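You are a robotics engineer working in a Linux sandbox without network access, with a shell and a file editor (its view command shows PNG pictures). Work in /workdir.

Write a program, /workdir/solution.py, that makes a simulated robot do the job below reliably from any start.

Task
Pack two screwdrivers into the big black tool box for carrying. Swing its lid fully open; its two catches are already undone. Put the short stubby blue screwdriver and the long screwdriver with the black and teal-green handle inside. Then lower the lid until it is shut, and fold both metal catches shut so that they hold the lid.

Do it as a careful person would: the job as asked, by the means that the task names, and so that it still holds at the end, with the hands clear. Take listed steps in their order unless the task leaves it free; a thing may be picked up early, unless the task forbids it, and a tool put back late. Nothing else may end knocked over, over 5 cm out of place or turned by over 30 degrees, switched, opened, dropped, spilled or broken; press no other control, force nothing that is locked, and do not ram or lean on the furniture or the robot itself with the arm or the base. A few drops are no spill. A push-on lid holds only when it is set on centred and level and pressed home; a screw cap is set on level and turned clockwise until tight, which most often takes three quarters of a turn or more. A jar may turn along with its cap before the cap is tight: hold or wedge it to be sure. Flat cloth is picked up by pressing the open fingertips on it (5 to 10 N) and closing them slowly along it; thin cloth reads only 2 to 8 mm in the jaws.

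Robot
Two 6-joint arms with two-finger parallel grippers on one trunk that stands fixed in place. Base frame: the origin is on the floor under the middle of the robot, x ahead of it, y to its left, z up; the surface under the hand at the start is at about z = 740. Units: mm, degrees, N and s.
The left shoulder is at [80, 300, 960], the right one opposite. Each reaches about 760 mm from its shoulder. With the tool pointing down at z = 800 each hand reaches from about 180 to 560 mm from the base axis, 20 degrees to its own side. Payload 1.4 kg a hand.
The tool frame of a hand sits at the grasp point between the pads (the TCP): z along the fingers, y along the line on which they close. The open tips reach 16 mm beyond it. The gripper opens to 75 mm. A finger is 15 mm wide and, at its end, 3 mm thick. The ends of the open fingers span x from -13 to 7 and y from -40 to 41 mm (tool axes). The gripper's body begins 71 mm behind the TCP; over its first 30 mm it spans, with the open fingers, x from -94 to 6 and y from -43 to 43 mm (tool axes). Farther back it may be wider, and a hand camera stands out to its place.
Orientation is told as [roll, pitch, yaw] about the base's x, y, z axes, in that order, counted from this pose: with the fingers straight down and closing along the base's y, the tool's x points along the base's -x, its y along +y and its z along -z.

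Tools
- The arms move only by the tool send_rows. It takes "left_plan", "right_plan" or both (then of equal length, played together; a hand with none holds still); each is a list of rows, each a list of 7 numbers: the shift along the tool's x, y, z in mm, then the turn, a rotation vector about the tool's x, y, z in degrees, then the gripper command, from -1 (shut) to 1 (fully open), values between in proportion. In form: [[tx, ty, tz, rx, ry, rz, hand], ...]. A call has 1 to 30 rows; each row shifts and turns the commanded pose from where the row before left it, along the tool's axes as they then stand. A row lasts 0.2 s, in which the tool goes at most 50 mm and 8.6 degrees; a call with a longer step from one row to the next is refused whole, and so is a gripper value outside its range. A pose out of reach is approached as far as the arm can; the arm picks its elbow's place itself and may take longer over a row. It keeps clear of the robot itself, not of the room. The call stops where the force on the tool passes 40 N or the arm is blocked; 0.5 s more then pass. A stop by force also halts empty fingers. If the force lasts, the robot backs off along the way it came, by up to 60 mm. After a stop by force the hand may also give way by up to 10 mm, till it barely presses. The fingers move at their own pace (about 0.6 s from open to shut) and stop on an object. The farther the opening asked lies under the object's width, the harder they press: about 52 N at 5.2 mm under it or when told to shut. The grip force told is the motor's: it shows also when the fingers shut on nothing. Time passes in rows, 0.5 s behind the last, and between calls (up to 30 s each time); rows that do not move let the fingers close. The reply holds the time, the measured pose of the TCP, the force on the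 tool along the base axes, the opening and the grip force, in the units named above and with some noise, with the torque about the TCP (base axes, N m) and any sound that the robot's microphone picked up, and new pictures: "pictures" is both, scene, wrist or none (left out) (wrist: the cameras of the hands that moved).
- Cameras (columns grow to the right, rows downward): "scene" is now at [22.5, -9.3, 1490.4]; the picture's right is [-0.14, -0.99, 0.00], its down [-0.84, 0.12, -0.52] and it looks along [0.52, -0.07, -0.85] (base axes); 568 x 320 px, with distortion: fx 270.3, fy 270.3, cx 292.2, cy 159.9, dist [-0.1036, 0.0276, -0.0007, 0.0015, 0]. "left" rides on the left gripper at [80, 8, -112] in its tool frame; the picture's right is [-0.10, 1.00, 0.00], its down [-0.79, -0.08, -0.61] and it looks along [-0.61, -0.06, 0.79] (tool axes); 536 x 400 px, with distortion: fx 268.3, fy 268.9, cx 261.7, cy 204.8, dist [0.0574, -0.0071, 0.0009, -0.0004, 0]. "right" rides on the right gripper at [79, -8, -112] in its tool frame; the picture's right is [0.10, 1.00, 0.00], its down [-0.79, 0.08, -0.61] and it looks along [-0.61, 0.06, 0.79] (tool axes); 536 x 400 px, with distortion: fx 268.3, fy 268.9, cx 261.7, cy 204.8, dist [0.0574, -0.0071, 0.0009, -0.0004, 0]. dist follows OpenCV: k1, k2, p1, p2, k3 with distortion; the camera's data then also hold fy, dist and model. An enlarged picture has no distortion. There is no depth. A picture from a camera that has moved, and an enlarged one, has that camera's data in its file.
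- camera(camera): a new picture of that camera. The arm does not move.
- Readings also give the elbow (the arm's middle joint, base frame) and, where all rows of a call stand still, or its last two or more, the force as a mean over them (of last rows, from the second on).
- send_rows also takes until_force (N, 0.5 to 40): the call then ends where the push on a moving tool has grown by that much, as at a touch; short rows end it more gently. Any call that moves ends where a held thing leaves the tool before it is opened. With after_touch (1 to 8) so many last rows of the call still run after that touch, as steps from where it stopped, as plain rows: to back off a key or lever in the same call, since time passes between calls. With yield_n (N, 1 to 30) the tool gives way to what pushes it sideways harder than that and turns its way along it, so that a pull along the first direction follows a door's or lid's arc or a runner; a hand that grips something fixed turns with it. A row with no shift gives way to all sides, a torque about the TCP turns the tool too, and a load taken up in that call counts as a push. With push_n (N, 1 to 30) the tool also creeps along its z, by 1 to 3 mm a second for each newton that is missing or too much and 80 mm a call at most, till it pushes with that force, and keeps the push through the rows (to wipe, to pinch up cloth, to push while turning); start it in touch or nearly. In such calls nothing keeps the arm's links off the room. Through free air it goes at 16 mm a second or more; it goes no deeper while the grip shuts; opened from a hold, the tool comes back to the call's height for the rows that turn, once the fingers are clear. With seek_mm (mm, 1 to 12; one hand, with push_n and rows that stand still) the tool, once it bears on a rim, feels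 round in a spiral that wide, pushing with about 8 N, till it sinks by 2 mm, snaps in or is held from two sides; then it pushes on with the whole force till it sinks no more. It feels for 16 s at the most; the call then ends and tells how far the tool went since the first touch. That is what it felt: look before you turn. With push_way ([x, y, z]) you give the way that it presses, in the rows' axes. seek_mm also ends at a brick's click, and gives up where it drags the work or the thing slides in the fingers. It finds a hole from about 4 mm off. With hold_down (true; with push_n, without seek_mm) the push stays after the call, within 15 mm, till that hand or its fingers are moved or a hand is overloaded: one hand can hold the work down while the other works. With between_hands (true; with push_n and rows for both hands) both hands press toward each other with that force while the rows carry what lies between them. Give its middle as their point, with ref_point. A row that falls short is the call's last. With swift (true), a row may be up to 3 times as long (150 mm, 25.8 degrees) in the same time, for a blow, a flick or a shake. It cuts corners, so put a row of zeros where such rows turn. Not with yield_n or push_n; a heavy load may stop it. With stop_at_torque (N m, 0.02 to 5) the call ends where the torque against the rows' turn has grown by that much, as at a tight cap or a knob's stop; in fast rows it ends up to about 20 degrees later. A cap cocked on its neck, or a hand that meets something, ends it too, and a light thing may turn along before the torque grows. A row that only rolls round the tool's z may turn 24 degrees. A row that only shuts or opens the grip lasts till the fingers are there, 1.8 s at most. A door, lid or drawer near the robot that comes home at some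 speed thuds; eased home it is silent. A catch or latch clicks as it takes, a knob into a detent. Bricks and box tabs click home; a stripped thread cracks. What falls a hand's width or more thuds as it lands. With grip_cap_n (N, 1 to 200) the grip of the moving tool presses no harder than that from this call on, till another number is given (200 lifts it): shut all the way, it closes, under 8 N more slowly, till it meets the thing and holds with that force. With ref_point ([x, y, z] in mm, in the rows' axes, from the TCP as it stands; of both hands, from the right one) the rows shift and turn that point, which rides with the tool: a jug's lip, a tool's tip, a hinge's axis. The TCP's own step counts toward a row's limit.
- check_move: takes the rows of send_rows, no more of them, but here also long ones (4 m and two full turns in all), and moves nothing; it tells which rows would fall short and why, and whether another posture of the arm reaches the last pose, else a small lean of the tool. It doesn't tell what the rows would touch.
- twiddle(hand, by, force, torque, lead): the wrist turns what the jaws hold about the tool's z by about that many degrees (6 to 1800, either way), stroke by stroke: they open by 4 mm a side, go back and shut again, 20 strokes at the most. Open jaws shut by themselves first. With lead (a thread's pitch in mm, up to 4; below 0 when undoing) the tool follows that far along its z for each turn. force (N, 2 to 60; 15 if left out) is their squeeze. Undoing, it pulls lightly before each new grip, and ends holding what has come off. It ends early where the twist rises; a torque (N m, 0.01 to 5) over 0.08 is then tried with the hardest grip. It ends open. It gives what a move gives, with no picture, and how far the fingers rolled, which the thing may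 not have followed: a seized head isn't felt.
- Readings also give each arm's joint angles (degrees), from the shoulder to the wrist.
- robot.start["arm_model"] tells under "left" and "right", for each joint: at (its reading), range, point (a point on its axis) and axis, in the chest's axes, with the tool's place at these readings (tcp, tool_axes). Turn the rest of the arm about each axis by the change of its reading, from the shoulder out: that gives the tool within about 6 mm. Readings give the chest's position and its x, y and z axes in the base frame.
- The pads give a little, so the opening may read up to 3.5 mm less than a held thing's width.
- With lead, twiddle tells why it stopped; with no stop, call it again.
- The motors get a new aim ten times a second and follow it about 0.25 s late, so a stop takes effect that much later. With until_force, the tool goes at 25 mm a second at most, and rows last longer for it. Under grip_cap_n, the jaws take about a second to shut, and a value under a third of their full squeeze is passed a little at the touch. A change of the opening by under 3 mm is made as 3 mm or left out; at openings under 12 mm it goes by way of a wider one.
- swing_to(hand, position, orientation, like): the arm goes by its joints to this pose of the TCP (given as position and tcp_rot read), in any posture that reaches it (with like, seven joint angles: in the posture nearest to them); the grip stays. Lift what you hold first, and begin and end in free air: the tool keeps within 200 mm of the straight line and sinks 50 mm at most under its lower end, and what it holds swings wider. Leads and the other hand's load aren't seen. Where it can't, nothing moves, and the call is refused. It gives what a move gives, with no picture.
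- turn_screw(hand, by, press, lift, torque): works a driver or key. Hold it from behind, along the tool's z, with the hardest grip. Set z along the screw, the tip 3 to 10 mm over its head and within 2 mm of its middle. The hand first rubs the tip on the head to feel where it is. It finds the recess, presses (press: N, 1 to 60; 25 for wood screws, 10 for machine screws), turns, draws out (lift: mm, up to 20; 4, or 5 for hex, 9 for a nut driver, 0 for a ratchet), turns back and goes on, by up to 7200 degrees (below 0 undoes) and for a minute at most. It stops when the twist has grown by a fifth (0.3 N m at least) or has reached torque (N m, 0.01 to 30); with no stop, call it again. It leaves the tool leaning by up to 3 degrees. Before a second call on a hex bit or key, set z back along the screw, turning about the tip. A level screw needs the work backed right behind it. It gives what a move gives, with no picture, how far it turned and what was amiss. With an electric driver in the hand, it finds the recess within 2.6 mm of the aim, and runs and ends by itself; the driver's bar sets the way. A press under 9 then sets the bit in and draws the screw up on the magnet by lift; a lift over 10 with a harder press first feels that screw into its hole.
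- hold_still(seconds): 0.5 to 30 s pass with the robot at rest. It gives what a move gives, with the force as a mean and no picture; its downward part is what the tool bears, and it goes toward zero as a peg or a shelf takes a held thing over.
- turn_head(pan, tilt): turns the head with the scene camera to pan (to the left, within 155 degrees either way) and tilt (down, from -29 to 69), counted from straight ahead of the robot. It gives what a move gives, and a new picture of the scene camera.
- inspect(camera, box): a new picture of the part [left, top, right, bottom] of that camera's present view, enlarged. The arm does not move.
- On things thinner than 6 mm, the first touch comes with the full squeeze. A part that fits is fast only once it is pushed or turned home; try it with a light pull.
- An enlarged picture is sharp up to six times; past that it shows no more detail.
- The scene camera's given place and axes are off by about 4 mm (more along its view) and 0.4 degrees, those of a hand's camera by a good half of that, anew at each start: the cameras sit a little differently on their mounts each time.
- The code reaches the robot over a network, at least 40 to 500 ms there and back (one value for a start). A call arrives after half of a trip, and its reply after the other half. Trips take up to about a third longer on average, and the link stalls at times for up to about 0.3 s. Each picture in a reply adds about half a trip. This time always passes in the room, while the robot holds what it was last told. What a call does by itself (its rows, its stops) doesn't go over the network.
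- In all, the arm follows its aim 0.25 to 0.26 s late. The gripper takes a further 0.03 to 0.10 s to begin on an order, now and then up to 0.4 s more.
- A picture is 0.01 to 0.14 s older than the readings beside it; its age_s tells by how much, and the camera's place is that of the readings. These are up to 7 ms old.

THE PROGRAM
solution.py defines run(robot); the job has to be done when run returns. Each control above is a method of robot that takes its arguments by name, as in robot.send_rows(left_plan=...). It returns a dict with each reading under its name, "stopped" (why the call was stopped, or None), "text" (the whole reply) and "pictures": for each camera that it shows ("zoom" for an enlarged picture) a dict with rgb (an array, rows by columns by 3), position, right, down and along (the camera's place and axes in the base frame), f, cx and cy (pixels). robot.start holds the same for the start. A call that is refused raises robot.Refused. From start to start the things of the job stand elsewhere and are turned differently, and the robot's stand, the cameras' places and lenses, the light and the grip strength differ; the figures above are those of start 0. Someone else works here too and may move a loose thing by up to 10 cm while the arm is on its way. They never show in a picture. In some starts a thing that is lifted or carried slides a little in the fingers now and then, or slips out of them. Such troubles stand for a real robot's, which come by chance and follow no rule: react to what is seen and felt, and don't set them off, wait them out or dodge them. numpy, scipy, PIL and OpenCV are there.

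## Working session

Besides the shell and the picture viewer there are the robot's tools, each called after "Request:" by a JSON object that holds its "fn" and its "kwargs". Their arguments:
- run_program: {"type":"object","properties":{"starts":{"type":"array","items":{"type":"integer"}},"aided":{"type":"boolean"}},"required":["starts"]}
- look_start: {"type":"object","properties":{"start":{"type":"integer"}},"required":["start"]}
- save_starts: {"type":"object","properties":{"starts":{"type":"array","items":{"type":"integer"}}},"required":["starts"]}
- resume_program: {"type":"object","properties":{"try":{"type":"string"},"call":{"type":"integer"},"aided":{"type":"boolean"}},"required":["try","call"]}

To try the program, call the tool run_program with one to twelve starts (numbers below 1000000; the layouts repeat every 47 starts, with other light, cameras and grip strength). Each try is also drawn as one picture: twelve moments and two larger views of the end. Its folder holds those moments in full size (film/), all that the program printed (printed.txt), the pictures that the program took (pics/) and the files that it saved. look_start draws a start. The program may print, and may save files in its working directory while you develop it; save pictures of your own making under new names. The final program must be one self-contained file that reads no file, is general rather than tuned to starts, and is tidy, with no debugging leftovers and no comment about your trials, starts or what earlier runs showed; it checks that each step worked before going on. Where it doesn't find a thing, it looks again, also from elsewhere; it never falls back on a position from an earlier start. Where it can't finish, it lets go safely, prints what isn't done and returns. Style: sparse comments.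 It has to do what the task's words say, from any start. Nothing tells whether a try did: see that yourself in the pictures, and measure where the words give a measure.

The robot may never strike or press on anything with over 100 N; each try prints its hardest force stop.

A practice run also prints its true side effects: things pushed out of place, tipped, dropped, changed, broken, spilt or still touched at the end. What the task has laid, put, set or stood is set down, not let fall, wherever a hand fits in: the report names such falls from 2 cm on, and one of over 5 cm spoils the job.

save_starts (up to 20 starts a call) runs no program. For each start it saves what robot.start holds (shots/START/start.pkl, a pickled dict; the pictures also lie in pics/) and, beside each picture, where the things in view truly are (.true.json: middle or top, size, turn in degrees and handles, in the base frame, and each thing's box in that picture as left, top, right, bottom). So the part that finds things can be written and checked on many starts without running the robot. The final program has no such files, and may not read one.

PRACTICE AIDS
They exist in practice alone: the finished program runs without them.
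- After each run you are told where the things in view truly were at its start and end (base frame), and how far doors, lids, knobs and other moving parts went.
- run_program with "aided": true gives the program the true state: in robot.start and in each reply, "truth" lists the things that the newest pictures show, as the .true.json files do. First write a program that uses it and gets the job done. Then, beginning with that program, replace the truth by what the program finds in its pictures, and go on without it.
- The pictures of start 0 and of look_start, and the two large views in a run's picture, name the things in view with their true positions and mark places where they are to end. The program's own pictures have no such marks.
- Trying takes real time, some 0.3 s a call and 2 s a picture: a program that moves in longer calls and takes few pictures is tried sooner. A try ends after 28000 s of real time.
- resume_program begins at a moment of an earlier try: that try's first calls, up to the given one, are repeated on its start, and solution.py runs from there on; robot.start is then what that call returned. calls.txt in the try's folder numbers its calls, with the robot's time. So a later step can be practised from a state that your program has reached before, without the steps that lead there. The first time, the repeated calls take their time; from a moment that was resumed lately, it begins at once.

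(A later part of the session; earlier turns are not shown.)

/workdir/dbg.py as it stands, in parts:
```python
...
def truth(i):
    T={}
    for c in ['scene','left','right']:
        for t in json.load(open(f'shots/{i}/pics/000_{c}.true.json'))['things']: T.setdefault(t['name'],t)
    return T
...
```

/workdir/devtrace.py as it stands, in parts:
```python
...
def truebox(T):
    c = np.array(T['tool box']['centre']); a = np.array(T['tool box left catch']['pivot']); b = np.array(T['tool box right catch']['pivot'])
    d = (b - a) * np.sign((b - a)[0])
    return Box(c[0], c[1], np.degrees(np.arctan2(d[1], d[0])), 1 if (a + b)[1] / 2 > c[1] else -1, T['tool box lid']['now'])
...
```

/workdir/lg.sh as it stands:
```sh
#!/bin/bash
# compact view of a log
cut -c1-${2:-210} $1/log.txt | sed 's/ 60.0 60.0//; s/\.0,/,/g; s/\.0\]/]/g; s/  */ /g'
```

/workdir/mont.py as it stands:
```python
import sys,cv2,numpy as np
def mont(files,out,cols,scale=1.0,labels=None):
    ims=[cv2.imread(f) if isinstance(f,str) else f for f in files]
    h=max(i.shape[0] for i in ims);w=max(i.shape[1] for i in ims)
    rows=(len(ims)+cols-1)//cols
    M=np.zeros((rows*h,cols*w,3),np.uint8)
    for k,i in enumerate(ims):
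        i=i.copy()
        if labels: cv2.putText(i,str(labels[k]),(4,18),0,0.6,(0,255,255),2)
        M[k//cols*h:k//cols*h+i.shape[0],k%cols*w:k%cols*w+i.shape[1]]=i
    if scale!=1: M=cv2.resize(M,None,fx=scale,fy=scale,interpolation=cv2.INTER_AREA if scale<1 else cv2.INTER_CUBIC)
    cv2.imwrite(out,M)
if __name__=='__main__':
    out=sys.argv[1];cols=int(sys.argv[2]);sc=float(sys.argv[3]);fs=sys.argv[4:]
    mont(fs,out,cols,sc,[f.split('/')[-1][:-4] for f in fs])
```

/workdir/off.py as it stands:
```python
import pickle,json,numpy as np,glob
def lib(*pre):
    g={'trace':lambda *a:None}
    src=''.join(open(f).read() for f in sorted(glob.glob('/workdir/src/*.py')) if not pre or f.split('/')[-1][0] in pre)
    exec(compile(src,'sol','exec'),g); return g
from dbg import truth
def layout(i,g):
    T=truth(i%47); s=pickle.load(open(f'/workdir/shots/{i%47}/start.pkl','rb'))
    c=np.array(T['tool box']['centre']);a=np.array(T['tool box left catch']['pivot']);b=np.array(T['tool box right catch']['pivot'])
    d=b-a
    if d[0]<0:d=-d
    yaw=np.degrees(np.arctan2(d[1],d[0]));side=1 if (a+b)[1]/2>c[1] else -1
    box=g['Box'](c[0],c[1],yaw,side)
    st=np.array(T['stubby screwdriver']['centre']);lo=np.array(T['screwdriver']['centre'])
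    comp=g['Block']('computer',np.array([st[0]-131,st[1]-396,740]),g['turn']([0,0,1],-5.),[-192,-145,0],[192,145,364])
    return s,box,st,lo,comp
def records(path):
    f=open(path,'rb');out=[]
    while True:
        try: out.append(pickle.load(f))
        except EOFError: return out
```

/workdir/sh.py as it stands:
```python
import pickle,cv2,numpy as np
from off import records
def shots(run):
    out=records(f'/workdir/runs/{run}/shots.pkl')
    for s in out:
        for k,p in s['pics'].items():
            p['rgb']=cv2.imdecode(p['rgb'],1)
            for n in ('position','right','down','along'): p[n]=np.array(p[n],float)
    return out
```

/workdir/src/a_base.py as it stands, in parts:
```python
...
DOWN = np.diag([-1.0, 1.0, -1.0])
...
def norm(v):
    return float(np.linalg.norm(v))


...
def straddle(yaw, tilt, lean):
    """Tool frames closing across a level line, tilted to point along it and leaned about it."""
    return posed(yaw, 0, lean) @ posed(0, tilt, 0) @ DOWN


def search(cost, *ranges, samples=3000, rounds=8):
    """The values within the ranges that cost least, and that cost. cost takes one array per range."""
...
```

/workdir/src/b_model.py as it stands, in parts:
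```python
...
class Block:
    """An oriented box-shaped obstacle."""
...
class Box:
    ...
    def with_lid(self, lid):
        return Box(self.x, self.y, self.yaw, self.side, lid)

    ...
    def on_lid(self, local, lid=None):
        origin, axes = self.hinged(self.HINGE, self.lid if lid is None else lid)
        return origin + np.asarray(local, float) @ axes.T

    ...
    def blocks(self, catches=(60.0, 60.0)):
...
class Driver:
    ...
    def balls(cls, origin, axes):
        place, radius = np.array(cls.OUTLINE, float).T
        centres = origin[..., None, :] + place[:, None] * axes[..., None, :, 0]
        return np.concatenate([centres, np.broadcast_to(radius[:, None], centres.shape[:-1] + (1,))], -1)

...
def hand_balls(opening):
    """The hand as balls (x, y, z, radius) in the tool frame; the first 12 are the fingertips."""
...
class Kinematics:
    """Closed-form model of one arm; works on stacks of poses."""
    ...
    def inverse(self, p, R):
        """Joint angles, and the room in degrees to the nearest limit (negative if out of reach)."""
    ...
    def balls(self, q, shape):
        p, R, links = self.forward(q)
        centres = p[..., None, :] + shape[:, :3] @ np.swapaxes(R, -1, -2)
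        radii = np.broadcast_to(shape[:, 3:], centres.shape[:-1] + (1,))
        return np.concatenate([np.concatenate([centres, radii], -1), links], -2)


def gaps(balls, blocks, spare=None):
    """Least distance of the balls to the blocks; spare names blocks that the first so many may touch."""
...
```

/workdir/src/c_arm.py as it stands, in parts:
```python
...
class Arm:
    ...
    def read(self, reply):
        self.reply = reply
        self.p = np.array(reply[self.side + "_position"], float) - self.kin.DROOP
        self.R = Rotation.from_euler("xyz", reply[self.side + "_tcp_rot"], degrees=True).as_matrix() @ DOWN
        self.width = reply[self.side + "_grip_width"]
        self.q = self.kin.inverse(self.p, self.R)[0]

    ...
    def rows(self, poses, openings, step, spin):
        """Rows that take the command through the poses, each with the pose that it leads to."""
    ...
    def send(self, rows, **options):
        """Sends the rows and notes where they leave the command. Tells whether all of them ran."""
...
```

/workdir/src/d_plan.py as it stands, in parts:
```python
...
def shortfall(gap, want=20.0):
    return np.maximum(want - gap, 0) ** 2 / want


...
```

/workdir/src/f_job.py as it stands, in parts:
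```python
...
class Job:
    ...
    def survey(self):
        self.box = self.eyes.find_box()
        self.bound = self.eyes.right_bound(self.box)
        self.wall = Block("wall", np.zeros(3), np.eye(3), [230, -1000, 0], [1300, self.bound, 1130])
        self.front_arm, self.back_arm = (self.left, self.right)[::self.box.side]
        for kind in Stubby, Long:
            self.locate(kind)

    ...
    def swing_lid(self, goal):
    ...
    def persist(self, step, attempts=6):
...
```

View /workdir/v/a.png

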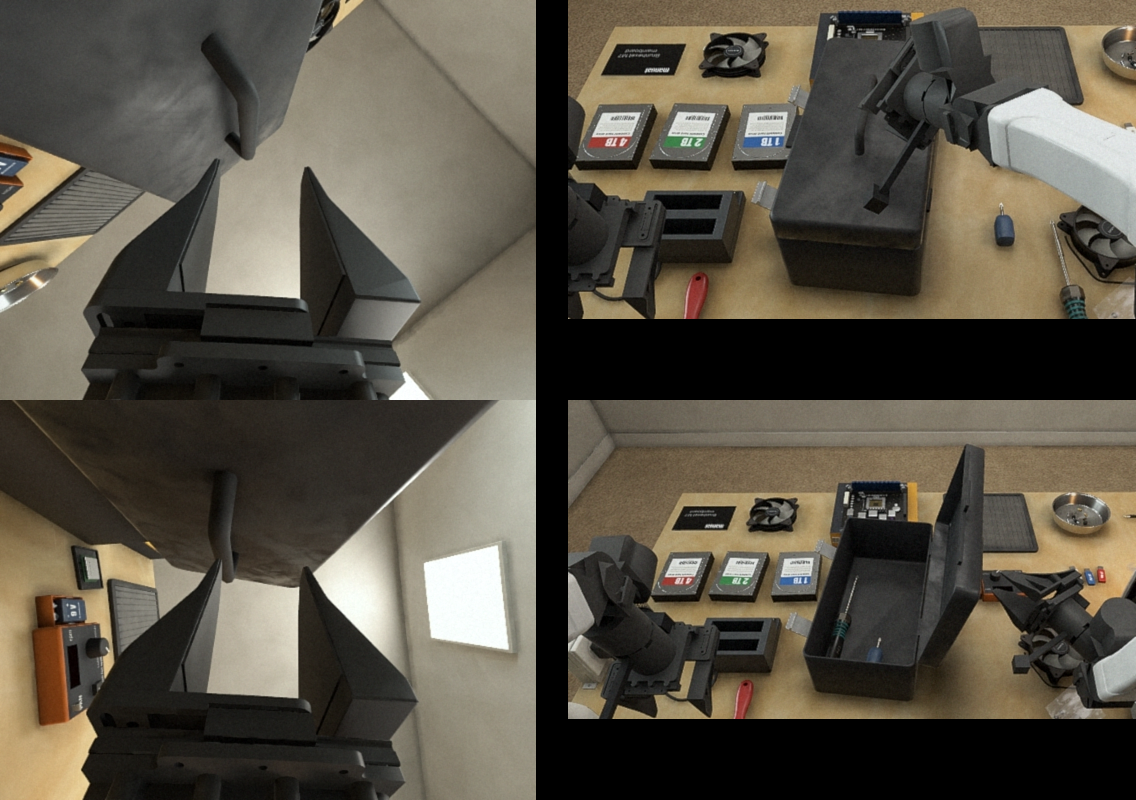

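```bash
cd /workdir; cat > t10.py <<'EOF'
from off import *
import glob,sys
g=lib('a','b'); globals().update(g)
exec(open('devtrace.py').read().split('def truebox')[1].join(['def truebox','']),globals())
np.set_printoptions(precision=0,suppress=True,linewidth=200)
for run in sorted(glob.glob('runs/02[2-4]_*')):
    try: D=records(run+'/data.pkl')
    except Exception as e: continue
    T={}
    print(run)
    for side,p,R,r in D:
        T.update({t['name']:t for t in r.get('truth',[])})
        w=r[side+'_grip_width']
        if 11<w<18 and 'tool box' in T:
            box=truebox(T)
            P=np.array(r[side+'_position'])-[0,0,9]; Rr=Rotation.from_euler('xyz',r[side+'_tcp_rot'],degrees=True).as_matrix()@DOWN
            bar=box.on_lid([-46,0,185]); d=bar-P; d-=box.along*(d@box.along)
            if norm(d)<60: print('  ',side[0],r['time_s'],'lid',box.lid,'bar-p',d,'closing %.0f'%(d@Rr[:,1]),'q',np.array(r[side+'_joint angles']),'lag',P-p)
EOF
python t10.py | cut -c1-170 | head -120
```

```text
runs/022_start10
runs/023_start10
runs/023_start11
runs/023_start2
runs/023_start3
   r 64.7 lid -0.0 bar-p [0. 3. 9.] closing 8 q [31. 62.  0. 42. 20. 94. 51.] lag [ 1. -4. -1.]
   r 70.6 lid -0.0 bar-p [1. 6. 7.] closing 10 q [ 38.  40.   0.  82.   2. 101.  55.] lag [ 33. -12.  14.]
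   r 74.1 lid -0.0 bar-p [1. 8. 7.] closing 11 q [ 37.  40.   0.  82.   1. 101.  55.] lag [ 3. -3. -0.]
   r 160.4 lid -0.0 bar-p [1. 5. 8.] closing 9 q [ 38.  42.   0.  79.   5. 103.  57.] lag [-0. -6. -4.]
   r 165.8 lid -0.0 bar-p [1. 5. 8.] closing 9 q [31. 62.  0. 41. 20. 97. 53.] lag [-25.  20. -12.]
   r 169.1 lid -0.0 bar-p [1. 4. 8.] closing 8 q [31. 62.  0. 41. 21. 96. 53.] lag [-2.  2. -0.]
runs/024_start10
   r 21.1 lid -0.0 bar-p [-0. -1.  2.] closing 0 q [36. 59.  0. 42. 29. 99. 47.] lag [ 1. -0.  5.]
   r 27.7 lid 36.4 bar-p [-1.  9.  4.] closing 9 q [22. 34.  0. 83.  4. 78. 51.] lag [ -5.  14. -12.]
   r 34.2 lid 66.5 bar-p [-1. 12. 10.] closing 14 q [ 12.  30.   0.  99. -18.  65.  57.] lag [0. 8. 7.]
   r 36.4 lid 70.2 bar-p [-1. 12. 10.] closing 15 q [ 12.  30.   0. 100. -20.  64.  57.] lag [0. 6. 9.]
   r 37.8 lid 70.3 bar-p [-1. 11. 10.] closing 14 q [ 12.  30.   0. 100. -20.  64.  58.] lag [-1.  1.  0.]
   r 98.4 lid -0.0 bar-p [ 0. -0.  2.] closing 0 q [30. 56.  0. 44. 37. 81. 38.] lag [-0. -2.  4.]
   r 105.0 lid 50.0 bar-p [-2. 12.  3.] closing 11 q [15. 42.  0. 61. 33. 63. 35.] lag [ 1. 13. -4.]
   r 111.6 lid 81.1 bar-p [-2. 14.  7.] closing 15 q [ 6. 39.  0. 71. 24. 54. 32.] lag [2. 2. 6.]
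   r 113.6 lid 84.9 bar-p [-2. 14.  8.] closing 15 q [ 5. 39.  0. 72. 23. 53. 32.] lag [1. 0. 6.]
   r 114.8 lid 86.2 bar-p [-2. 12.  8.] closing 14 q [ 5. 39.  0. 72. 23. 53. 32.] lag [ 0. -1. -1.]
   r 135.7 lid 104.7 bar-p [-1. 10. 11.] closing 15 q [ 3. 45.  0. 66. 23. 56. 28.] lag [  6. -17.  -1.]
   r 142.3 lid 40.1 bar-p [-2. 10.  2.] closing 10 q [21. 48.  0. 48. 36. 76. 32.] lag [-9.  1. -2.]
   r 148.9 lid 2.1 bar-p [-1.  7. -5.] closing 3 q [28. 55.  0. 44. 33. 82. 33.] lag [-15.  -1. -18.]
   r 150.7 lid -0.0 bar-p [-1.  6. -5.] closing 3 q [28. 56.  0. 44. 33. 83. 33.] lag [-15.  -2. -16.]
   r 152.8 lid -0.0 bar-p [-1.  5. -5.] closing 3 q [28. 56.  0. 42. 35. 83. 33.] lag [-1.  0. -0.]
   r 204.5 lid -0.0 bar-p [ 0. -0.  2.] closing 1 q [31. 56.  0. 42. 40. 88. 31.] lag [ 2. -1.  3.]
   r 211.1 lid 50.7 bar-p [-2. 12.  4.] closing 12 q [14. 44.  0. 56. 35. 64. 30.] lag [-1. 15. -4.]
   r 217.7 lid 84.9 bar-p [-2. 12. 10.] closing 16 q [ 5. 43.  0. 66. 24. 52. 29.] lag [0. 1. 1.]
   r 219.7 lid 89.6 bar-p [-2. 12. 11.] closing 16 q [ 4. 43.  0. 67. 23. 51. 29.] lag [ 0. -2. -1.]
   r 220.4 lid 90.8 bar-p [-2. 11. 11.] closing 16 q [ 4. 44.  0. 67. 23. 52. 29.] lag [ 0. -1. -1.]
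   r 246.6 lid 103.6 bar-p [-2. 10.  9.] closing 14 q [ 3. 46.  0. 64. 22. 54. 27.] lag [  7. -14.  -7.]
   r 253.2 lid 36.1 bar-p [-2. 10. -1.] closing 9 q [22. 48.  0. 48. 37. 80. 26.] lag [-11.   2.  -6.]
   r 259.8 lid -0.0 bar-p [-1.  6. -8.] closing 3 q [30. 54.  0. 44. 36. 90. 25.] lag [-16.  -5. -22.]
   r 261.6 lid -0.0 bar-p [-1.  4. -8.] closing 2 q [30. 54.  0. 44. 36. 90. 25.] lag [-16.  -7. -16.]
   r 263.7 lid -0.0 bar-p [-1.  5. -8.] closing 2 q [30. 54.  0. 44. 37. 90. 25.] lag [-1. -1. -1.]
runs/024_start17
   r 23.4 lid -0.0 bar-p [-0. -0. -1.] closing -0 q [ 33.  54.   0.  46.  38. 114.  33.] lag [-1. -0.  7.]
   r 30.1 lid 63.2 bar-p [ 1. 10.  1.] closing 5 q [  7.  25.   0. 107. -22.  65.  62.] lag [0. 6. 9.]
   r 36.8 lid 94.3 bar-p [ 1. 12.  7.] closing 6 q [ -3.  42.   0. 118. -72.  49.  95.] lag [ -2.   2. -10.]
   r 38.8 lid 97.8 bar-p [ 1. 12.  7.] closing 6 q [ -4.  44.   0. 118. -78.  49.  98.] lag [ -3.   3. -13.]
   r 40.4 lid 98.6 bar-p [ 1. 10.  8.] closing 7 q [ -4.  45.   0. 118. -78.  49.  99.] lag [-1.  1. -2.]
   r 173.8 lid 104.9 bar-p [-0. -1.  8.] closing 8 q [ -4.  44.   0. 117. -73.  50.  95.] lag [-0. -2. -5.]
   r 180.5 lid 33.1 bar-p [0. 2. 5.] closing 4 q [22. 32.  0. 82. 10. 92. 43.] lag [ -9.   2. -15.]
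   r 187.1 lid -0.0 bar-p [-0. -3.  4.] closing -3 q [ 33.  55.   0.  45.  38. 114.  33.] lag [-12.  -6. -31.]
   r 189.0 lid -0.0 bar-p [-0. -3.  5.] closing -2 q [ 34.  57.   0.  41.  41. 116.  32.] lag [-12.  -9. -25.]
   r 191.6 lid -0.0 bar-p [-0. -2.  6.] closing -2 q [ 33.  58.   0.  40.  42. 116.  32.] lag [-0. -1. -1.]
runs/024_start27
   r 66.5 lid -0.0 bar-p [ 0. -4.  3.] closing -3 q [ 37.  55.   0.  44.  37. 103.  36.] lag [1. 3. 2.]
   r 73.3 lid 59.2 bar-p [-0.  5.  3.] closing 6 q [21. 31.  0. 80. 16. 78. 38.] lag [-1. 16. -0.]
   r 80.0 lid 92.6 bar-p [-0.  5.  8.] closing 9 q [10. 28.  0. 95.  1. 64. 40.] lag [-8.  4. -6.]
   r 82.1 lid 96.3 bar-p [-0.  5.  9.] closing 10 q [ 9. 28.  0. 97. -1. 63. 41.] lag [-9.  4. -8.]
   r 83.8 lid 96.8 bar-p [-0.  4.  9.] closing 9 q [10. 28.  0. 97. -1. 63. 41.] lag [-1.  0. -1.]
   r 220.3 lid 103.7 bar-p [-0.  6.  4.] closing 7 q [ 9. 28.  0. 97.  1. 67. 39.] lag [  5. -12.  -8.]
   r 227.1 lid 32.7 bar-p [-0.  4. -3.] closing 2 q [30. 40.  0. 62. 28. 93. 36.] lag [ -9.   6. -11.]
   r 233.8 lid -0.0 bar-p [ 0. -3. -8.] closing -5 q [ 37.  54.   0.  46.  35. 102.  36.] lag [-13.  -4. -28.]
   r 235.7 lid -0.0 bar-p [ 0. -4. -7.] closing -6 q [ 37.  55.   0.  43.  38. 104.  36.] lag [-13.  -6. -23.]
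   r 238.2 lid -0.0 bar-p [ 0. -3. -6.] closing -5 q [ 37.  55.   0.  42.  38. 104.  36.] lag [-0. -0. -1.]
runs/024_start3
   r 27.2 lid -0.0 bar-p [1. 6. 6.] closing 8 q [31. 62.  0. 42. 20. 94. 52.] lag [ 0. -6.  2.]
   r 34.2 lid 63.7 bar-p [ 2. 18. 18.] closing 22 q [ 14.  41.   0.  93. -33.  68.  76.] lag [ 4. -2. -2.]
   r 41.2 lid 93.9 bar-p [ 2. 18. 27.] closing 25 q [  6.  53.   0. 102. -68.  59.  98.] lag [  4.  -1. -27.]
   r 43.8 lid 97.4 bar-p [ 2. 17. 28.] closing 25 q [  6.  55.   0. 102. -72.  59. 101.] lag [  4.   0. -30.]
   r 47.0 lid 98.1 bar-p [ 2. 16. 29.] closing 26 q [  6.  55.   0. 102. -72.  59. 100.] lag [-0. -0. -2.]
runs/024_start39
   l 23.5 lid -0.0 bar-p [-0. -3.  8.] closing -3 q [ 19.  32.   0.  84.  22. 103.  13.] lag [-0.  2.  2.]
   l 30.3 lid 61.5 bar-p [ -0. -12.   9.] closing -15 q [-9. 26.  0. 90. 16. 54. 25.] lag [  0. -10.   9.]
   l 37.1 lid 95.2 bar-p [ -0. -15.  12.] closing -17 q [-21.  36.   0.  91.   2.  32.  36.] lag [-0.  0. -2.]
   l 39.3 lid 99.5 bar-p [ -0. -13.  13.] closing -17 q [-22.  38.   0.  91.  -1.  30.  38.] lag [-0.  1. -4.]
   l 40.5 lid 100.0 bar-p [ -0. -13.  13.] closing -17 q [-22.  38.   0.  91.  -0.  31.  38.] lag [ 0.  0. -1.]
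   l 197.1 lid 103.8 bar-p [-0. -6. 16.] closing -17 q [-19.  50.   0.  68.  12.  32.  34.] lag [ 0. 13. -8.]
   l 203.9 lid 31.1 bar-p [-1. -7. 15.] closing -12 q [ 5. 36.  0. 72. 26. 76. 15.] lag [-13. -10. -18.]
   l 210.8 lid -0.0 bar-p [-0. -3. 12.] closing -4 q [17. 40.  0. 72. 23. 97.  9.] lag [-20.   5. -30.]
   l 212.8 lid -0.0 bar-p [-0. -2. 12.] closing -2 q [ 18.  40.   0.  72.  23. 100.   8.] lag [-20.   7. -23.]
   l 215.7 lid -0.0 bar-p [-0. -4. 12.] closing -4 q [ 18.  40.   0.  72.  24. 100.   8.] lag [-1.  2. -1.]
runs/024_start45
   l 24.9 lid -0.0 bar-p [-1.  3.  4.] closing 3 q [ 24.  43.   0.  65.  33. 113.  26.] lag [-0. -4.  5.]
   l 31.8 lid 69.4 bar-p [-1.  4.  6.] closing -4 q [ -6.  22.   0. 110. -18.  56.  56.] lag [ 2. -3.  7.]
   l 38.4 lid 103.1 bar-p [-1.  5.  3.] closing -3 q [-17.  43.   0. 118. -75.  38.  95.] lag [ -3.  -3. -10.]
   l 40.5 lid 105.0 bar-p [-1.  5.  3.] closing -3 q [-17.  46.   0. 118. -82.  38. 100.] lag [-4. -6. -9.]
   l 41.9 lid 105.0 bar-p [-1.  5.  3.] closing -4 q [-17.  46.   0. 118. -82.  38. 100.] lag [-0. -1. -0.]
   l 167.3 lid 104.9 bar-p [-0.  2.  4.] closing -4 q [-18.  43.   0. 118. -74.  38.  95.] lag [-2.  0. -1.]
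   l 174.0 lid 32.6 bar-p [ 0. -0. -0.] closing 0 q [11. 25.  0. 89. 12. 86. 36.] lag [ -9.  -5. -12.]
   l 180.6 lid -0.0 bar-p [-1.  6. -4.] closing 6 q [ 24.  42.   0.  65.  32. 113.  27.] lag [-16.   1. -22.]
   l 182.5 lid -0.0 bar-p [-1.  6. -5.] closing 6 q [ 25.  43.   0.  63.  34. 116.  26.] lag [-16.   5. -15.]
   l 184.7 lid -0.0 bar-p [-1.  6. -5.] closing 6 q [ 25.  43.   0.  63.  34. 116.  26.] lag [-0.  0. -0.]
   l 243.3 lid -0.0 bar-p [-1.  3.  4.] closing 3 q [ 24.  42.   0.  68.  30. 113.  26.] lag [ 3. -4.  7.]
   l 246.2 lid -0.0 bar-p [-1.  8.  4.] closing 8 q [ 27.  34.   0.  80.  27. 114.  28.] lag [27.  3. 13.]
   l 249.0 lid -0.0 bar-p [-1.  5.  4.] closing 5 q [ 26.  34.   0.  79.  27. 114.  28.] lag [2. 3. 0.]
   l 313.7 lid -0.0 bar-p [-1.  3.  5.] closing 3 q [ 26.  34.   0.  79.  27. 114.  28.] lag [ 5. -4.  6.]
   l 316.5 lid -0.0 bar-p [-1.  3.  4.] closing 3 q [ 23.  44.   0.  64.  32. 112.  26.] lag [-19.  -1. -15.]
   l 318.9 lid -0.0 bar-p [-1.  4.  4.] closing 4 q [ 23.  44.   0.  63.  33. 112.  26.] lag [-1. -1. -1.]
```

```bash
cd /workdir; cat mk.sh; cat > x.py <<'EOF'
def run(robot):
    job = Job(robot)
    job.survey()
    def play(self, poses, step=30.0, spin=6.0, openings=None, **options):
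        openings = openings or [self.opening] * len(poses)
        rows, self.opening = self.rows(poses, openings, step, spin), openings[-1]
        n = 3 if 9 < self.width < 22 and len(rows) > 30 else 30
        return all(self.send(rows[i:i + n], **options) for i in range(0, len(rows), n))
    Arm.play = play
    job.persist(lambda: job.swing_lid(105.0), 1)
EOF
./mk.sh x.py
```

```text
#!/bin/bash
cd /workdir; cat src/[a-d]*.py devtrace.py deveyes.py src/f_job.py "$@" > solution.py
```

Request:
{"fn": "run_program", "kwargs": {"starts": [10], "aided": true}}

```text
start 10: the program ran to its end; ended at 52 s after 39 calls; force stops 0; side effects: none; picture: runs/025_start10/film.png
truly, at the start (base frame, mm): tool box lid middle [640.0, 100.0, 896.0], turned to -0.0 degrees (shut 0.0, open 105.0); stubby screwdriver middle [660.0, -90.0, 755.0], turned 90.0 degrees; tool box middle [640.0, 95.0, 801.0], turned 178.0 degrees; screwdriver middle [526.0, -177.0, 756.0], turned 94.0 degrees; tool box left catch middle [755.0, 217.0, 835.0], turned to 60.0 degrees (shut 0.0, open 60.0); tool box right catch middle [535.0, 226.0, 835.0], turned to 60.0 degrees (shut 0.0, open 60.0); dusting brush middle [455.0, 370.0, 748.0], turned -178.0 degrees; washer middle [490.0, -225.0, 741.0], turned 90.0 degrees; washer bag middle [498.0, -260.0, 748.0]; washer middle [501.0, -237.0, 741.0], turned 90.0 degrees; warranty leaflet middle [435.0, -101.0, 740.0], its own corners [[481.0, -163.0, 740.0], [478.0, -38.0, 740.0], [388.0, -40.0, 740.0], [391.0, -165.0, 741.0]], 100% lying open; sponge middle [420.0, 470.0, 756.0]; fan connector middle [552.0, -285.0, 743.0], turned 173.0 degrees; fan lead middle [583.0, -222.0, 742.0]; computer middle [529.0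, -486.0, 922.0], turned 85.0 degrees; case fan rotor middle [642.0, -257.0, 753.0], turned to -0.0 degrees (shut 0.0, open 360.0)
truly, at the end (base frame, mm): tool box lid middle [631.0, -67.0, 959.0], turned to 105.0 degrees (shut 0.0, open 105.0); stubby screwdriver middle [660.0, -90.0, 755.0], turned 90.0 degrees; tool box middle [639.0, 93.0, 801.0], turned 177.0 degrees; screwdriver middle [526.0, -177.0, 756.0], turned 94.0 degrees; tool box left catch middle [754.0, 215.0, 835.0], turned to 60.0 degrees (shut 0.0, open 60.0); tool box right catch middle [534.0, 225.0, 835.0], turned to 60.0 degrees (shut 0.0, open 60.0); dusting brush middle [455.0, 370.0, 748.0], turned -178.0 degrees; fan lead middle [583.0, -222.0, 742.0]; sponge middle [420.0, 470.0, 756.0]; washer bag middle [498.0, -260.0, 748.0]; warranty leaflet middle [435.0, -101.0, 740.0], its own corners [[481.0, -163.0, 740.0], [478.0, -38.0, 740.0], [388.0, -40.0, 740.0], [391.0, -165.0, 741.0]], 100% lying open; case fan rotor middle [642.0, -257.0, 753.0], turned to -0.0 degrees (shut 0.0, open 360.0); case fan middle [642.0, -257.0, 752.0], turned 118.0 degrees; fan connector middle [552.0, -285.0, 743.0], turned 173.0 degrees; spray bottle middle [425.0, 625.0, 875.0], turned 110.0 degrees; computer middle [529.0, -486.0, 922.0], turned 85.0 degrees
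truly, parts that move: tool box lid turns from 0 (shut) to 105 (open) degrees: -0 at the start, -0 to 105 on the way, 105 at the end; tool box left catch turns from 0 (shut) to 60 (open) degrees: 60 at the start, 60 to 60 on the way, 60 at the end; tool box right catch turns from 0 (shut) to 60 (open) degrees: 60 at the start, 60 to 60 on the way, 60 at the end; case fan rotor turns from 0 (shut) to 360 (open) degrees: -0 at the start, -0 to -0 on the way, -0 at the end; supply switch turns from -10 (shut) to 10 (open) degrees: -10 at the start, -10 to -10 on the way, -10 at the end; dock switch turns from -10 (shut) to 10 (open) degrees: -10 at the start, -10 to -10 on the way, -10 at the end; speed dial turns from 0 (shut) to 270 (open) degrees: 0 at the start, 0 to 0 on the way, 0 at the end
```

```bash
cd /workdir; ./lg.sh runs/025_start10 150 | tail -32
```

```text
 r t7.3 p[ 388 -225 876] lag[0 0 0] F[0 0 0] w44.2 box [640, 95] 178.0 -0.0 
 r t11.7 p[570 73 966] lag[-1 -3 3] F[-4 -3 0] w44.2 box [640, 95] 178.0 -0.0 
 r t13.3 p[582 84 945] lag[-1 -3 3] F[-5 -3 -1] w44.2 box [640, 95] 178.0 -0.0 
 r t15.1 p[593 96 923] lag[-1 -2 5] F[-6 -6 -1] w44.2 box [640, 95] 178.0 -0.0 
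 r t18.8 p[593 98 919] lag[-1 1 1] F[3 2 1] w15.4 box [640, 95] 178.0 -0.0 
offset [-0.9 1.5 -4.3]
 r t20.1 p[593 100 921] lag[-14 -10 -59] F[ 3 2 -4] w15.4 box [640, 95] 178.0 -0.0 
 r t21.3 p[595 91 929] lag[-13 -6 -62] F[11 7 -4] w15.0 box [640, 95] 178.0 4.4 
 r t22.4 p[595 81 941] lag[-13 -2 -57] F[14 11 -3] w14.7 box [640, 95] 178.0 11.5 
 r t23.6 p[594 69 950] lag[-12 3 -50] F[ 9 8 -3] w14.7 box [640, 95] 178.0 18.2 
 r t24.8 p[594 55 959] lag[-10 6 -39] F[13 9 -1] w14.7 box [640, 95] 178.0 25.8 
 r t26.0 p[594 41 965] lag[ -8 9 -28] F[10 9 -2] w14.7 box [640, 95] 178.0 32.9 
 r t27.1 p[593 27 970] lag[ -5 11 -18] F[ 8 8 -1] w15.0 box [640, 94] 178.0 39.8 
 r t28.3 p[593 12 973] lag[ -1 10 -10] F[8 6 0] w15.4 box [640, 94] 178.0 47.1 
 r t29.5 p[592 -4 975] lag[ 1 9 -4] F[12 7 0] w15.4 box [640, 94] 178.0 54.1 
 r t30.6 p[591 -18 974] lag[ 3 7 -2] F[9 5 1] w15.7 box [640, 94] 178.0 61.2 
 r t31.8 p[591 -33 972] lag[ 4 4 -4] F[7 4 0] w15.7 box [640, 94] 178.0 68.2 
 r t33.0 p[590 -47 969] lag[ 4 1 -8] F[10 4 -2] w16.0 box [640, 94] 178.0 75.1 
 r t34.7 p[590 -62 962] lag[ 3 -2 -12] F[ 7 2 -2] w16.3 box [640, 94] 178.0 82.6 
 r t35.9 p[590 -68 959] lag[ 2 -2 -10] F[ 6 1 -1] w16.6 box [640, 94] 178.0 85.8 
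 r t37.0 p[590 -72 957] lag[ 2 -3 -11] F[5 2 0] w16.6 box [640, 94] 178.0 87.8 
 r t38.2 p[590 -75 955] lag[ 2 -3 -11] F[ 5 1 -1] w16.6 box [640, 94] 178.0 89.2 
 r t39.4 p[590 -78 954] lag[ 1 -4 -12] F[6 3 0] w16.6 box [640, 94] 178.0 90.7 
 r t40.5 p[589 -82 951] lag[ 0 -5 -13] F[3 1 0] w16.6 box [639, 94] 178.0 92.7 
 r t41.7 p[589 -84 950] lag[ 0 -4 -13] F[3 1 1] w16.6 box [639, 93] 178.0 93.6 
 r t42.9 p[589 -87 948] lag[ 0 -5 -13] F[ 4 2 -1] w16.6 box [639, 93] 178.0 95.1 
 r t44.1 p[588 -90 946] lag[ -1 -4 -14] F[ 2 1 -1] w16.6 box [639, 93] 177.0 96.7 
 r t45.2 p[588 -92 944] lag[ -2 -4 -13] F[3 2 1] w16.6 box [639, 93] 177.0 97.8 
 r t46.2 p[588 -92 943] lag[ -2 -3 -13] F[1 0 0] w16.6 box [639, 93] 177.0 98.2 
 r t47.8 p[587 -94 940] lag[-1 -2 -4] F[ 1 0 -1] w16.3 box [639, 93] 177.0 100.9 
 r t49.6 p[588 -96 939] lag[-1 -4 -5] F[2 0 0] w36.2 box [639, 93] 177.0 105.0 
 r t51.5 p[ 558 -143 971] lag[ 4 2 -2] F[ 5 1 -1] w36.2 box [639, 93] 177.0 105.0 
```

```bash
cd /workdir; cat > t11.py <<'EOF'
from off import *
g=lib('a','b','c','d'); globals().update(g)
np.set_printoptions(precision=0,suppress=True,linewidth=200)
for i in range(47):
    s,box,st,lo,comp=layout(i,g); T=truth(i)
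    out=f"{i} box {box.x:.0f},{box.y:.0f},{box.yaw:.0f},{box.side} bottle {T.get('spray bottle',{}).get('centre')}"
    for side,ys in (('left',[320]),('right',[max(-290,st[1]-242+75)])):
        kin=Kinematics(s,side)
        for x in (340,300,260,230):
            q,room=kin.inverse(np.array([x,ys[0],950.]),straddle(0,15 if x>300 else 0,0))
            gap=min(gaps(kin.balls(q,hand_balls(75)),box.with_lid(l).blocks()) for l in (0,50,80,105))
            out+=f" | {x}: {room:.0f},{gap:.0f}"
    if box.x<560 or i<3: print(out)
EOF
python t11.py
```

```text
0 box 629,80,-0,-1 bottle None | 340: 32,14 | 300: 17,34 | 260: 17,74 | 230: 16,104 | 340: 32,244 | 300: 17,238 | 260: 17,248 | 230: 16,259
1 box 576,88,-5,-1 bottle None | 340: 32,-24 | 300: 17,-5 | 260: 17,35 | 230: 16,65 | 340: 31,201 | 300: 17,213 | 260: 17,226 | 230: 16,233
2 box 621,107,-10,-1 bottle None | 340: 32,31 | 300: 17,49 | 260: 17,88 | 230: 16,115 | 340: 31,240 | 300: 17,245 | 260: 17,261 | 230: 16,275
5 box 547,84,4,1 bottle None | 340: 32,111 | 300: 17,119 | 260: 17,134 | 230: 16,142 | 340: 32,106 | 300: 17,108 | 260: 17,109 | 230: 16,117
6 box 528,82,4,-1 bottle None | 340: 32,-6 | 300: 17,0 | 260: 17,3 | 230: 16,5 | 340: 32,197 | 300: 17,213 | 260: 17,221 | 230: 16,222
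15 box 520,77,-4,1 bottle None | 340: 32,96 | 300: 17,97 | 260: 17,112 | 230: 16,126 | 340: 32,118 | 300: 17,123 | 260: 17,126 | 230: 16,127
22 box 547,137,-0,-1 bottle None | 340: 32,-20 | 300: 17,-20 | 260: 17,-9 | 230: 16,18 | 340: 31,226 | 300: 17,237 | 260: 17,246 | 230: 16,256
24 box 549,-2,-2,1 bottle None | 340: 32,166 | 300: 17,183 | 260: 17,187 | 230: 16,191 | 340: 32,38 | 300: 17,43 | 260: 17,44 | 230: 16,52
25 box 542,84,3,-1 bottle None | 340: 32,-10 | 300: 17,-5 | 260: 17,-3 | 230: 16,10 | 340: 32,205 | 300: 17,218 | 260: 17,227 | 230: 16,230
26 box 542,85,-1,-1 bottle None | 340: 32,-20 | 300: 17,-16 | 260: 17,-12 | 230: 16,18 | 340: 31,182 | 300: 17,198 | 260: 17,209 | 230: 16,213
33 box 540,79,-5,-1 bottle None | 340: 32,-24 | 300: 17,-20 | 260: 17,-1 | 230: 16,29 | 340: 31,181 | 300: 17,195 | 260: 17,208 | 230: 16,217
39 box 545,149,-1,-1 bottle None | 340: 32,-23 | 300: 17,-32 | 260: 17,-12 | 230: 16,17 | 340: 31,237 | 300: 17,247 | 260: 17,255 | 230: 16,264
43 box 521,50,11,1 bottle None | 340: 32,134 | 300: 17,143 | 260: 17,163 | 230: 16,178 | 340: 32,53 | 300: 17,54 | 260: 17,57 | 230: 16,70
46 box 537,35,6,1 bottle None | 340: 32,141 | 300: 17,157 | 260: 17,178 | 230: 16,181 | 340: 32,52 | 300: 17,54 | 260: 17,56 | 230: 16,68
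```

```bash
cd /workdir; cat > t11.py <<'EOF'
from off import *
import time
g=lib('a','b','c','d'); globals().update(g)
np.set_printoptions(precision=0,suppress=True,linewidth=200)
def rest(kin, box, wall):
    blocks=[b for lid in (0,55,box.OPEN) for b in box.with_lid(lid).blocks()]
    def pose(x,out,tilt): return np.stack([x,kin.base[1]+np.sign(kin.base[1])*out,np.full_like(x,950.)],-1), straddle(0,tilt,0)
    def cost(x,out,tilt):
        q,room=kin.inverse(*pose(x,out,tilt)); balls=kin.balls(q,hand_balls(75))
        return shortfall(room,15)+shortfall(gaps(balls,blocks),70)+shortfall(gaps(balls,[wall]),30)+0.01*abs(x-300)+0.02*abs(out-20)+0.01*abs(tilt-10)
    v,c=search(cost,(210,340),(-70,110),(-15,20),samples=300,rounds=4)
    p,R=pose(*v); q,room=kin.inverse(p,R); balls=kin.balls(q,hand_balls(75))
    return p,v[2],room,gaps(balls,blocks),gaps(balls,[wall])
for i in range(47):
    s,box,st,lo,comp=layout(i,g); T=truth(i)
    wall = Block("wall", np.zeros(3), np.eye(3), [230, -1000, 0], [1300, st[1]-242, 1130])
    out=f"{i} box {box.x:.0f},{box.y:.0f},{box.yaw:.0f},{box.side}"
    t=time.time()
    for side in ('left','right'):
        p,*r=rest(Kinematics(s,side),box,wall); out+=f" | {p} {np.array(r)}"
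    if box.x<560 or i<5: print(out,round(time.time()-t,2))
EOF
python t11.py
```

```text
0 box 629,80,-0,-1 | [286. 320. 950.] [ 15.  30.  69. 635.] | [ 298. -285.  950.] [  9.  25. 242.  30.] 0.35
1 box 576,88,-5,-1 | [253. 320. 950.] [ 19.  30.  70. 585.] | [ 301. -235.  950.] [ 14.  29. 204.  30.] 0.33
2 box 621,107,-10,-1 | [300. 320. 950.] [ 12.  28.  71. 584.] | [ 300. -235.  950.] [ 12.  28. 246.  29.] 0.33
3 box 688,71,-6,1 | [299. 320. 950.] [ 11.  27. 188. 634.] | [ 298. -285.  950.] [  9.  25. 157.  30.] 0.33
4 box 631,40,-6,1 | [299. 320. 950.] [ 11.  27. 173. 634.] | [ 299. -285.  950.] [  8.  24. 100.  29.] 0.33
5 box 547,84,4,1 | [300. 320. 950.] [ 10.  26. 119. 634.] | [ 298. -285.  950.] [  9.  25. 100.  30.] 0.33
6 box 528,82,4,-1 | [299. 394. 950.] [  8.  24.  70. 658.] | [ 301. -285.  950.] [ 13.  29. 208.  30.] 0.33
15 box 520,77,-4,1 | [299. 320. 950.] [ 11.  27.  98. 634.] | [ 298. -285.  950.] [  9.  25. 116.  30.] 0.33
22 box 547,137,-0,-1 | [212. 320. 950.] [ 20.  25.  70. 584.] | [ 301. -235.  950.] [ 14.  29. 222.  30.] 0.33
24 box 549,-2,-2,1 | [299. 320. 950.] [ 11.  27. 183. 684.] | [ 299. -320.  950.] [ 9. 26. 70. 44.] 0.33
25 box 542,84,3,-1 | [300. 400. 950.] [ 10.  26.  70. 657.] | [ 298. -285.  950.] [  9.  25. 218.  30.] 0.33
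26 box 542,85,-1,-1 | [210. 328. 950.] [ 20.  25.  67. 592.] | [ 301. -235.  950.] [ 14.  29. 181.  30.] 0.33
33 box 540,79,-5,-1 | [215. 320. 950.] [ 20.  26.  71. 584.] | [ 301. -235.  950.] [ 14.  29. 178.  30.] 0.34
39 box 545,149,-1,-1 | [216. 321. 950.] [ 20.  26.  69. 585.] | [ 301. -235.  950.] [ 14.  29. 231.  30.] 0.38
43 box 521,50,11,1 | [299. 320. 950.] [ 11.  27. 144. 634.] | [ 239. -285.  950.] [15. 26. 70. 30.] 0.33
46 box 537,35,6,1 | [300. 320. 950.] [ 10.  26. 156. 634.] | [ 245. -284.  950.] [20. 30. 69. 30.] 0.33
```

```bash
cd /workdir; python mont.py v/a.png 3 1 shots/{1,5,8,13,20,29,31,36,41}/pics/000_scene.png; cat shots/5/pics/000_scene.json; head -c 900 shots/5/pics/000_scene.true.json
```

```text
{"position": [27.9, 1.1, 1496.0], "right": [0.0145, -0.9999, 0.0], "down": [-0.8083, -0.0117, -0.5886], "along": [0.5886, 0.0086, -0.8084], "f": 244.8, "cx": 292.2, "cy": 159.9, "fy": 244.9, "dist": [-0.1036, 0.0276, -0.0007, 0.0015, 0], "model": "radial", "age_s": 0.021}{"time_s": 0.0, "things": [{"name": "tool box lid", "centre": [547.0, 89.0, 896.0], "handles": [[538.0, 201.0, 868.0]], "moves": "turns", "axis": [1.0, 0.07, 0.0], "pivot": [555.0, -18.0, 864.0], "now": -0.0, "shut_open": [0.0, 105.0], "box": [234, 98, 307, 202]}, {"name": "stubby screwdriver", "centre": [560.0, -140.0, 755.0], "size": [30.0, 30.0, 80.0], "yaw": 90.0, "tilt": 90, "foot_top_z": [740.0, 770.0], "box": [329, 154, 338, 174]}, {"name": "tool box", "centre": [547.0, 84.0, 801.0], "size": [400.0, 200.0, 123.0], "yaw": -176.0, "tilt": 0, "foot_top_z": [740.0, 863.0], "box": [239, 118, 306, 218]}, {"name": "screwdriver", "centre": [426.0, -227.0, 756.0], "size": [32.0, 32.0, 274.0], "yaw": 94.0, "tilt": 89, "foot_top_z": [739.0, 774.0], "box": [353, 163, 375, 235]}, {"name":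 "tool box left catch", "centre": [647.0, 219.0, 835.0], "handles": [[645.0, 242.0, 847.0]], "moves": "turn
```

View /workdir/v/a.png

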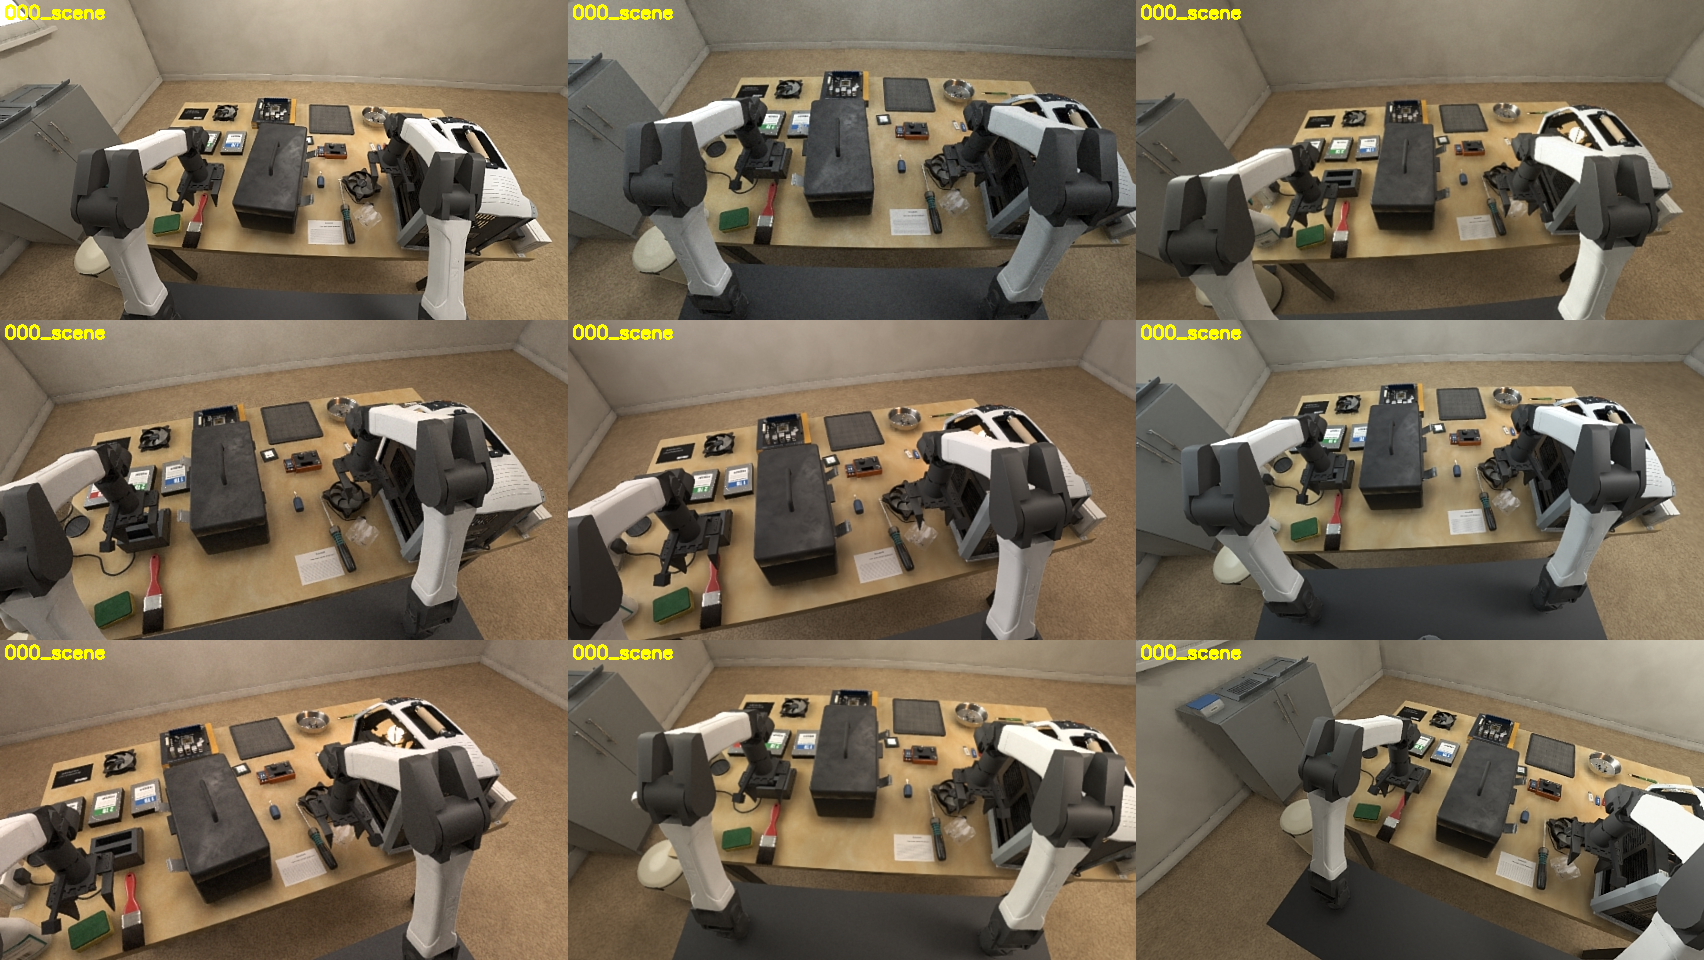

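```bash
cd /workdir; python -c "
from sh import *
from mont import mont
ims=[]
for r in ('024_start17','024_start27','024_start45'):
    S=shots(r)
    d=[s for s in S if s['what']=='drivers'][0]; ims.append(d['pics']['zoom']['rgb'][...,::-1])
    st=[s for s in S if s['what'].startswith('sight stub')]; lo=[s for s in S if s['what'].startswith('sight long')]
    for s in (st[-2],st[-1],lo[-2],lo[-1]): ims.append(s['pics']['right']['rgb'][...,::-1])
mont(ims,'v/a.png',5,0.66)
"
```

```text
(no output)
```

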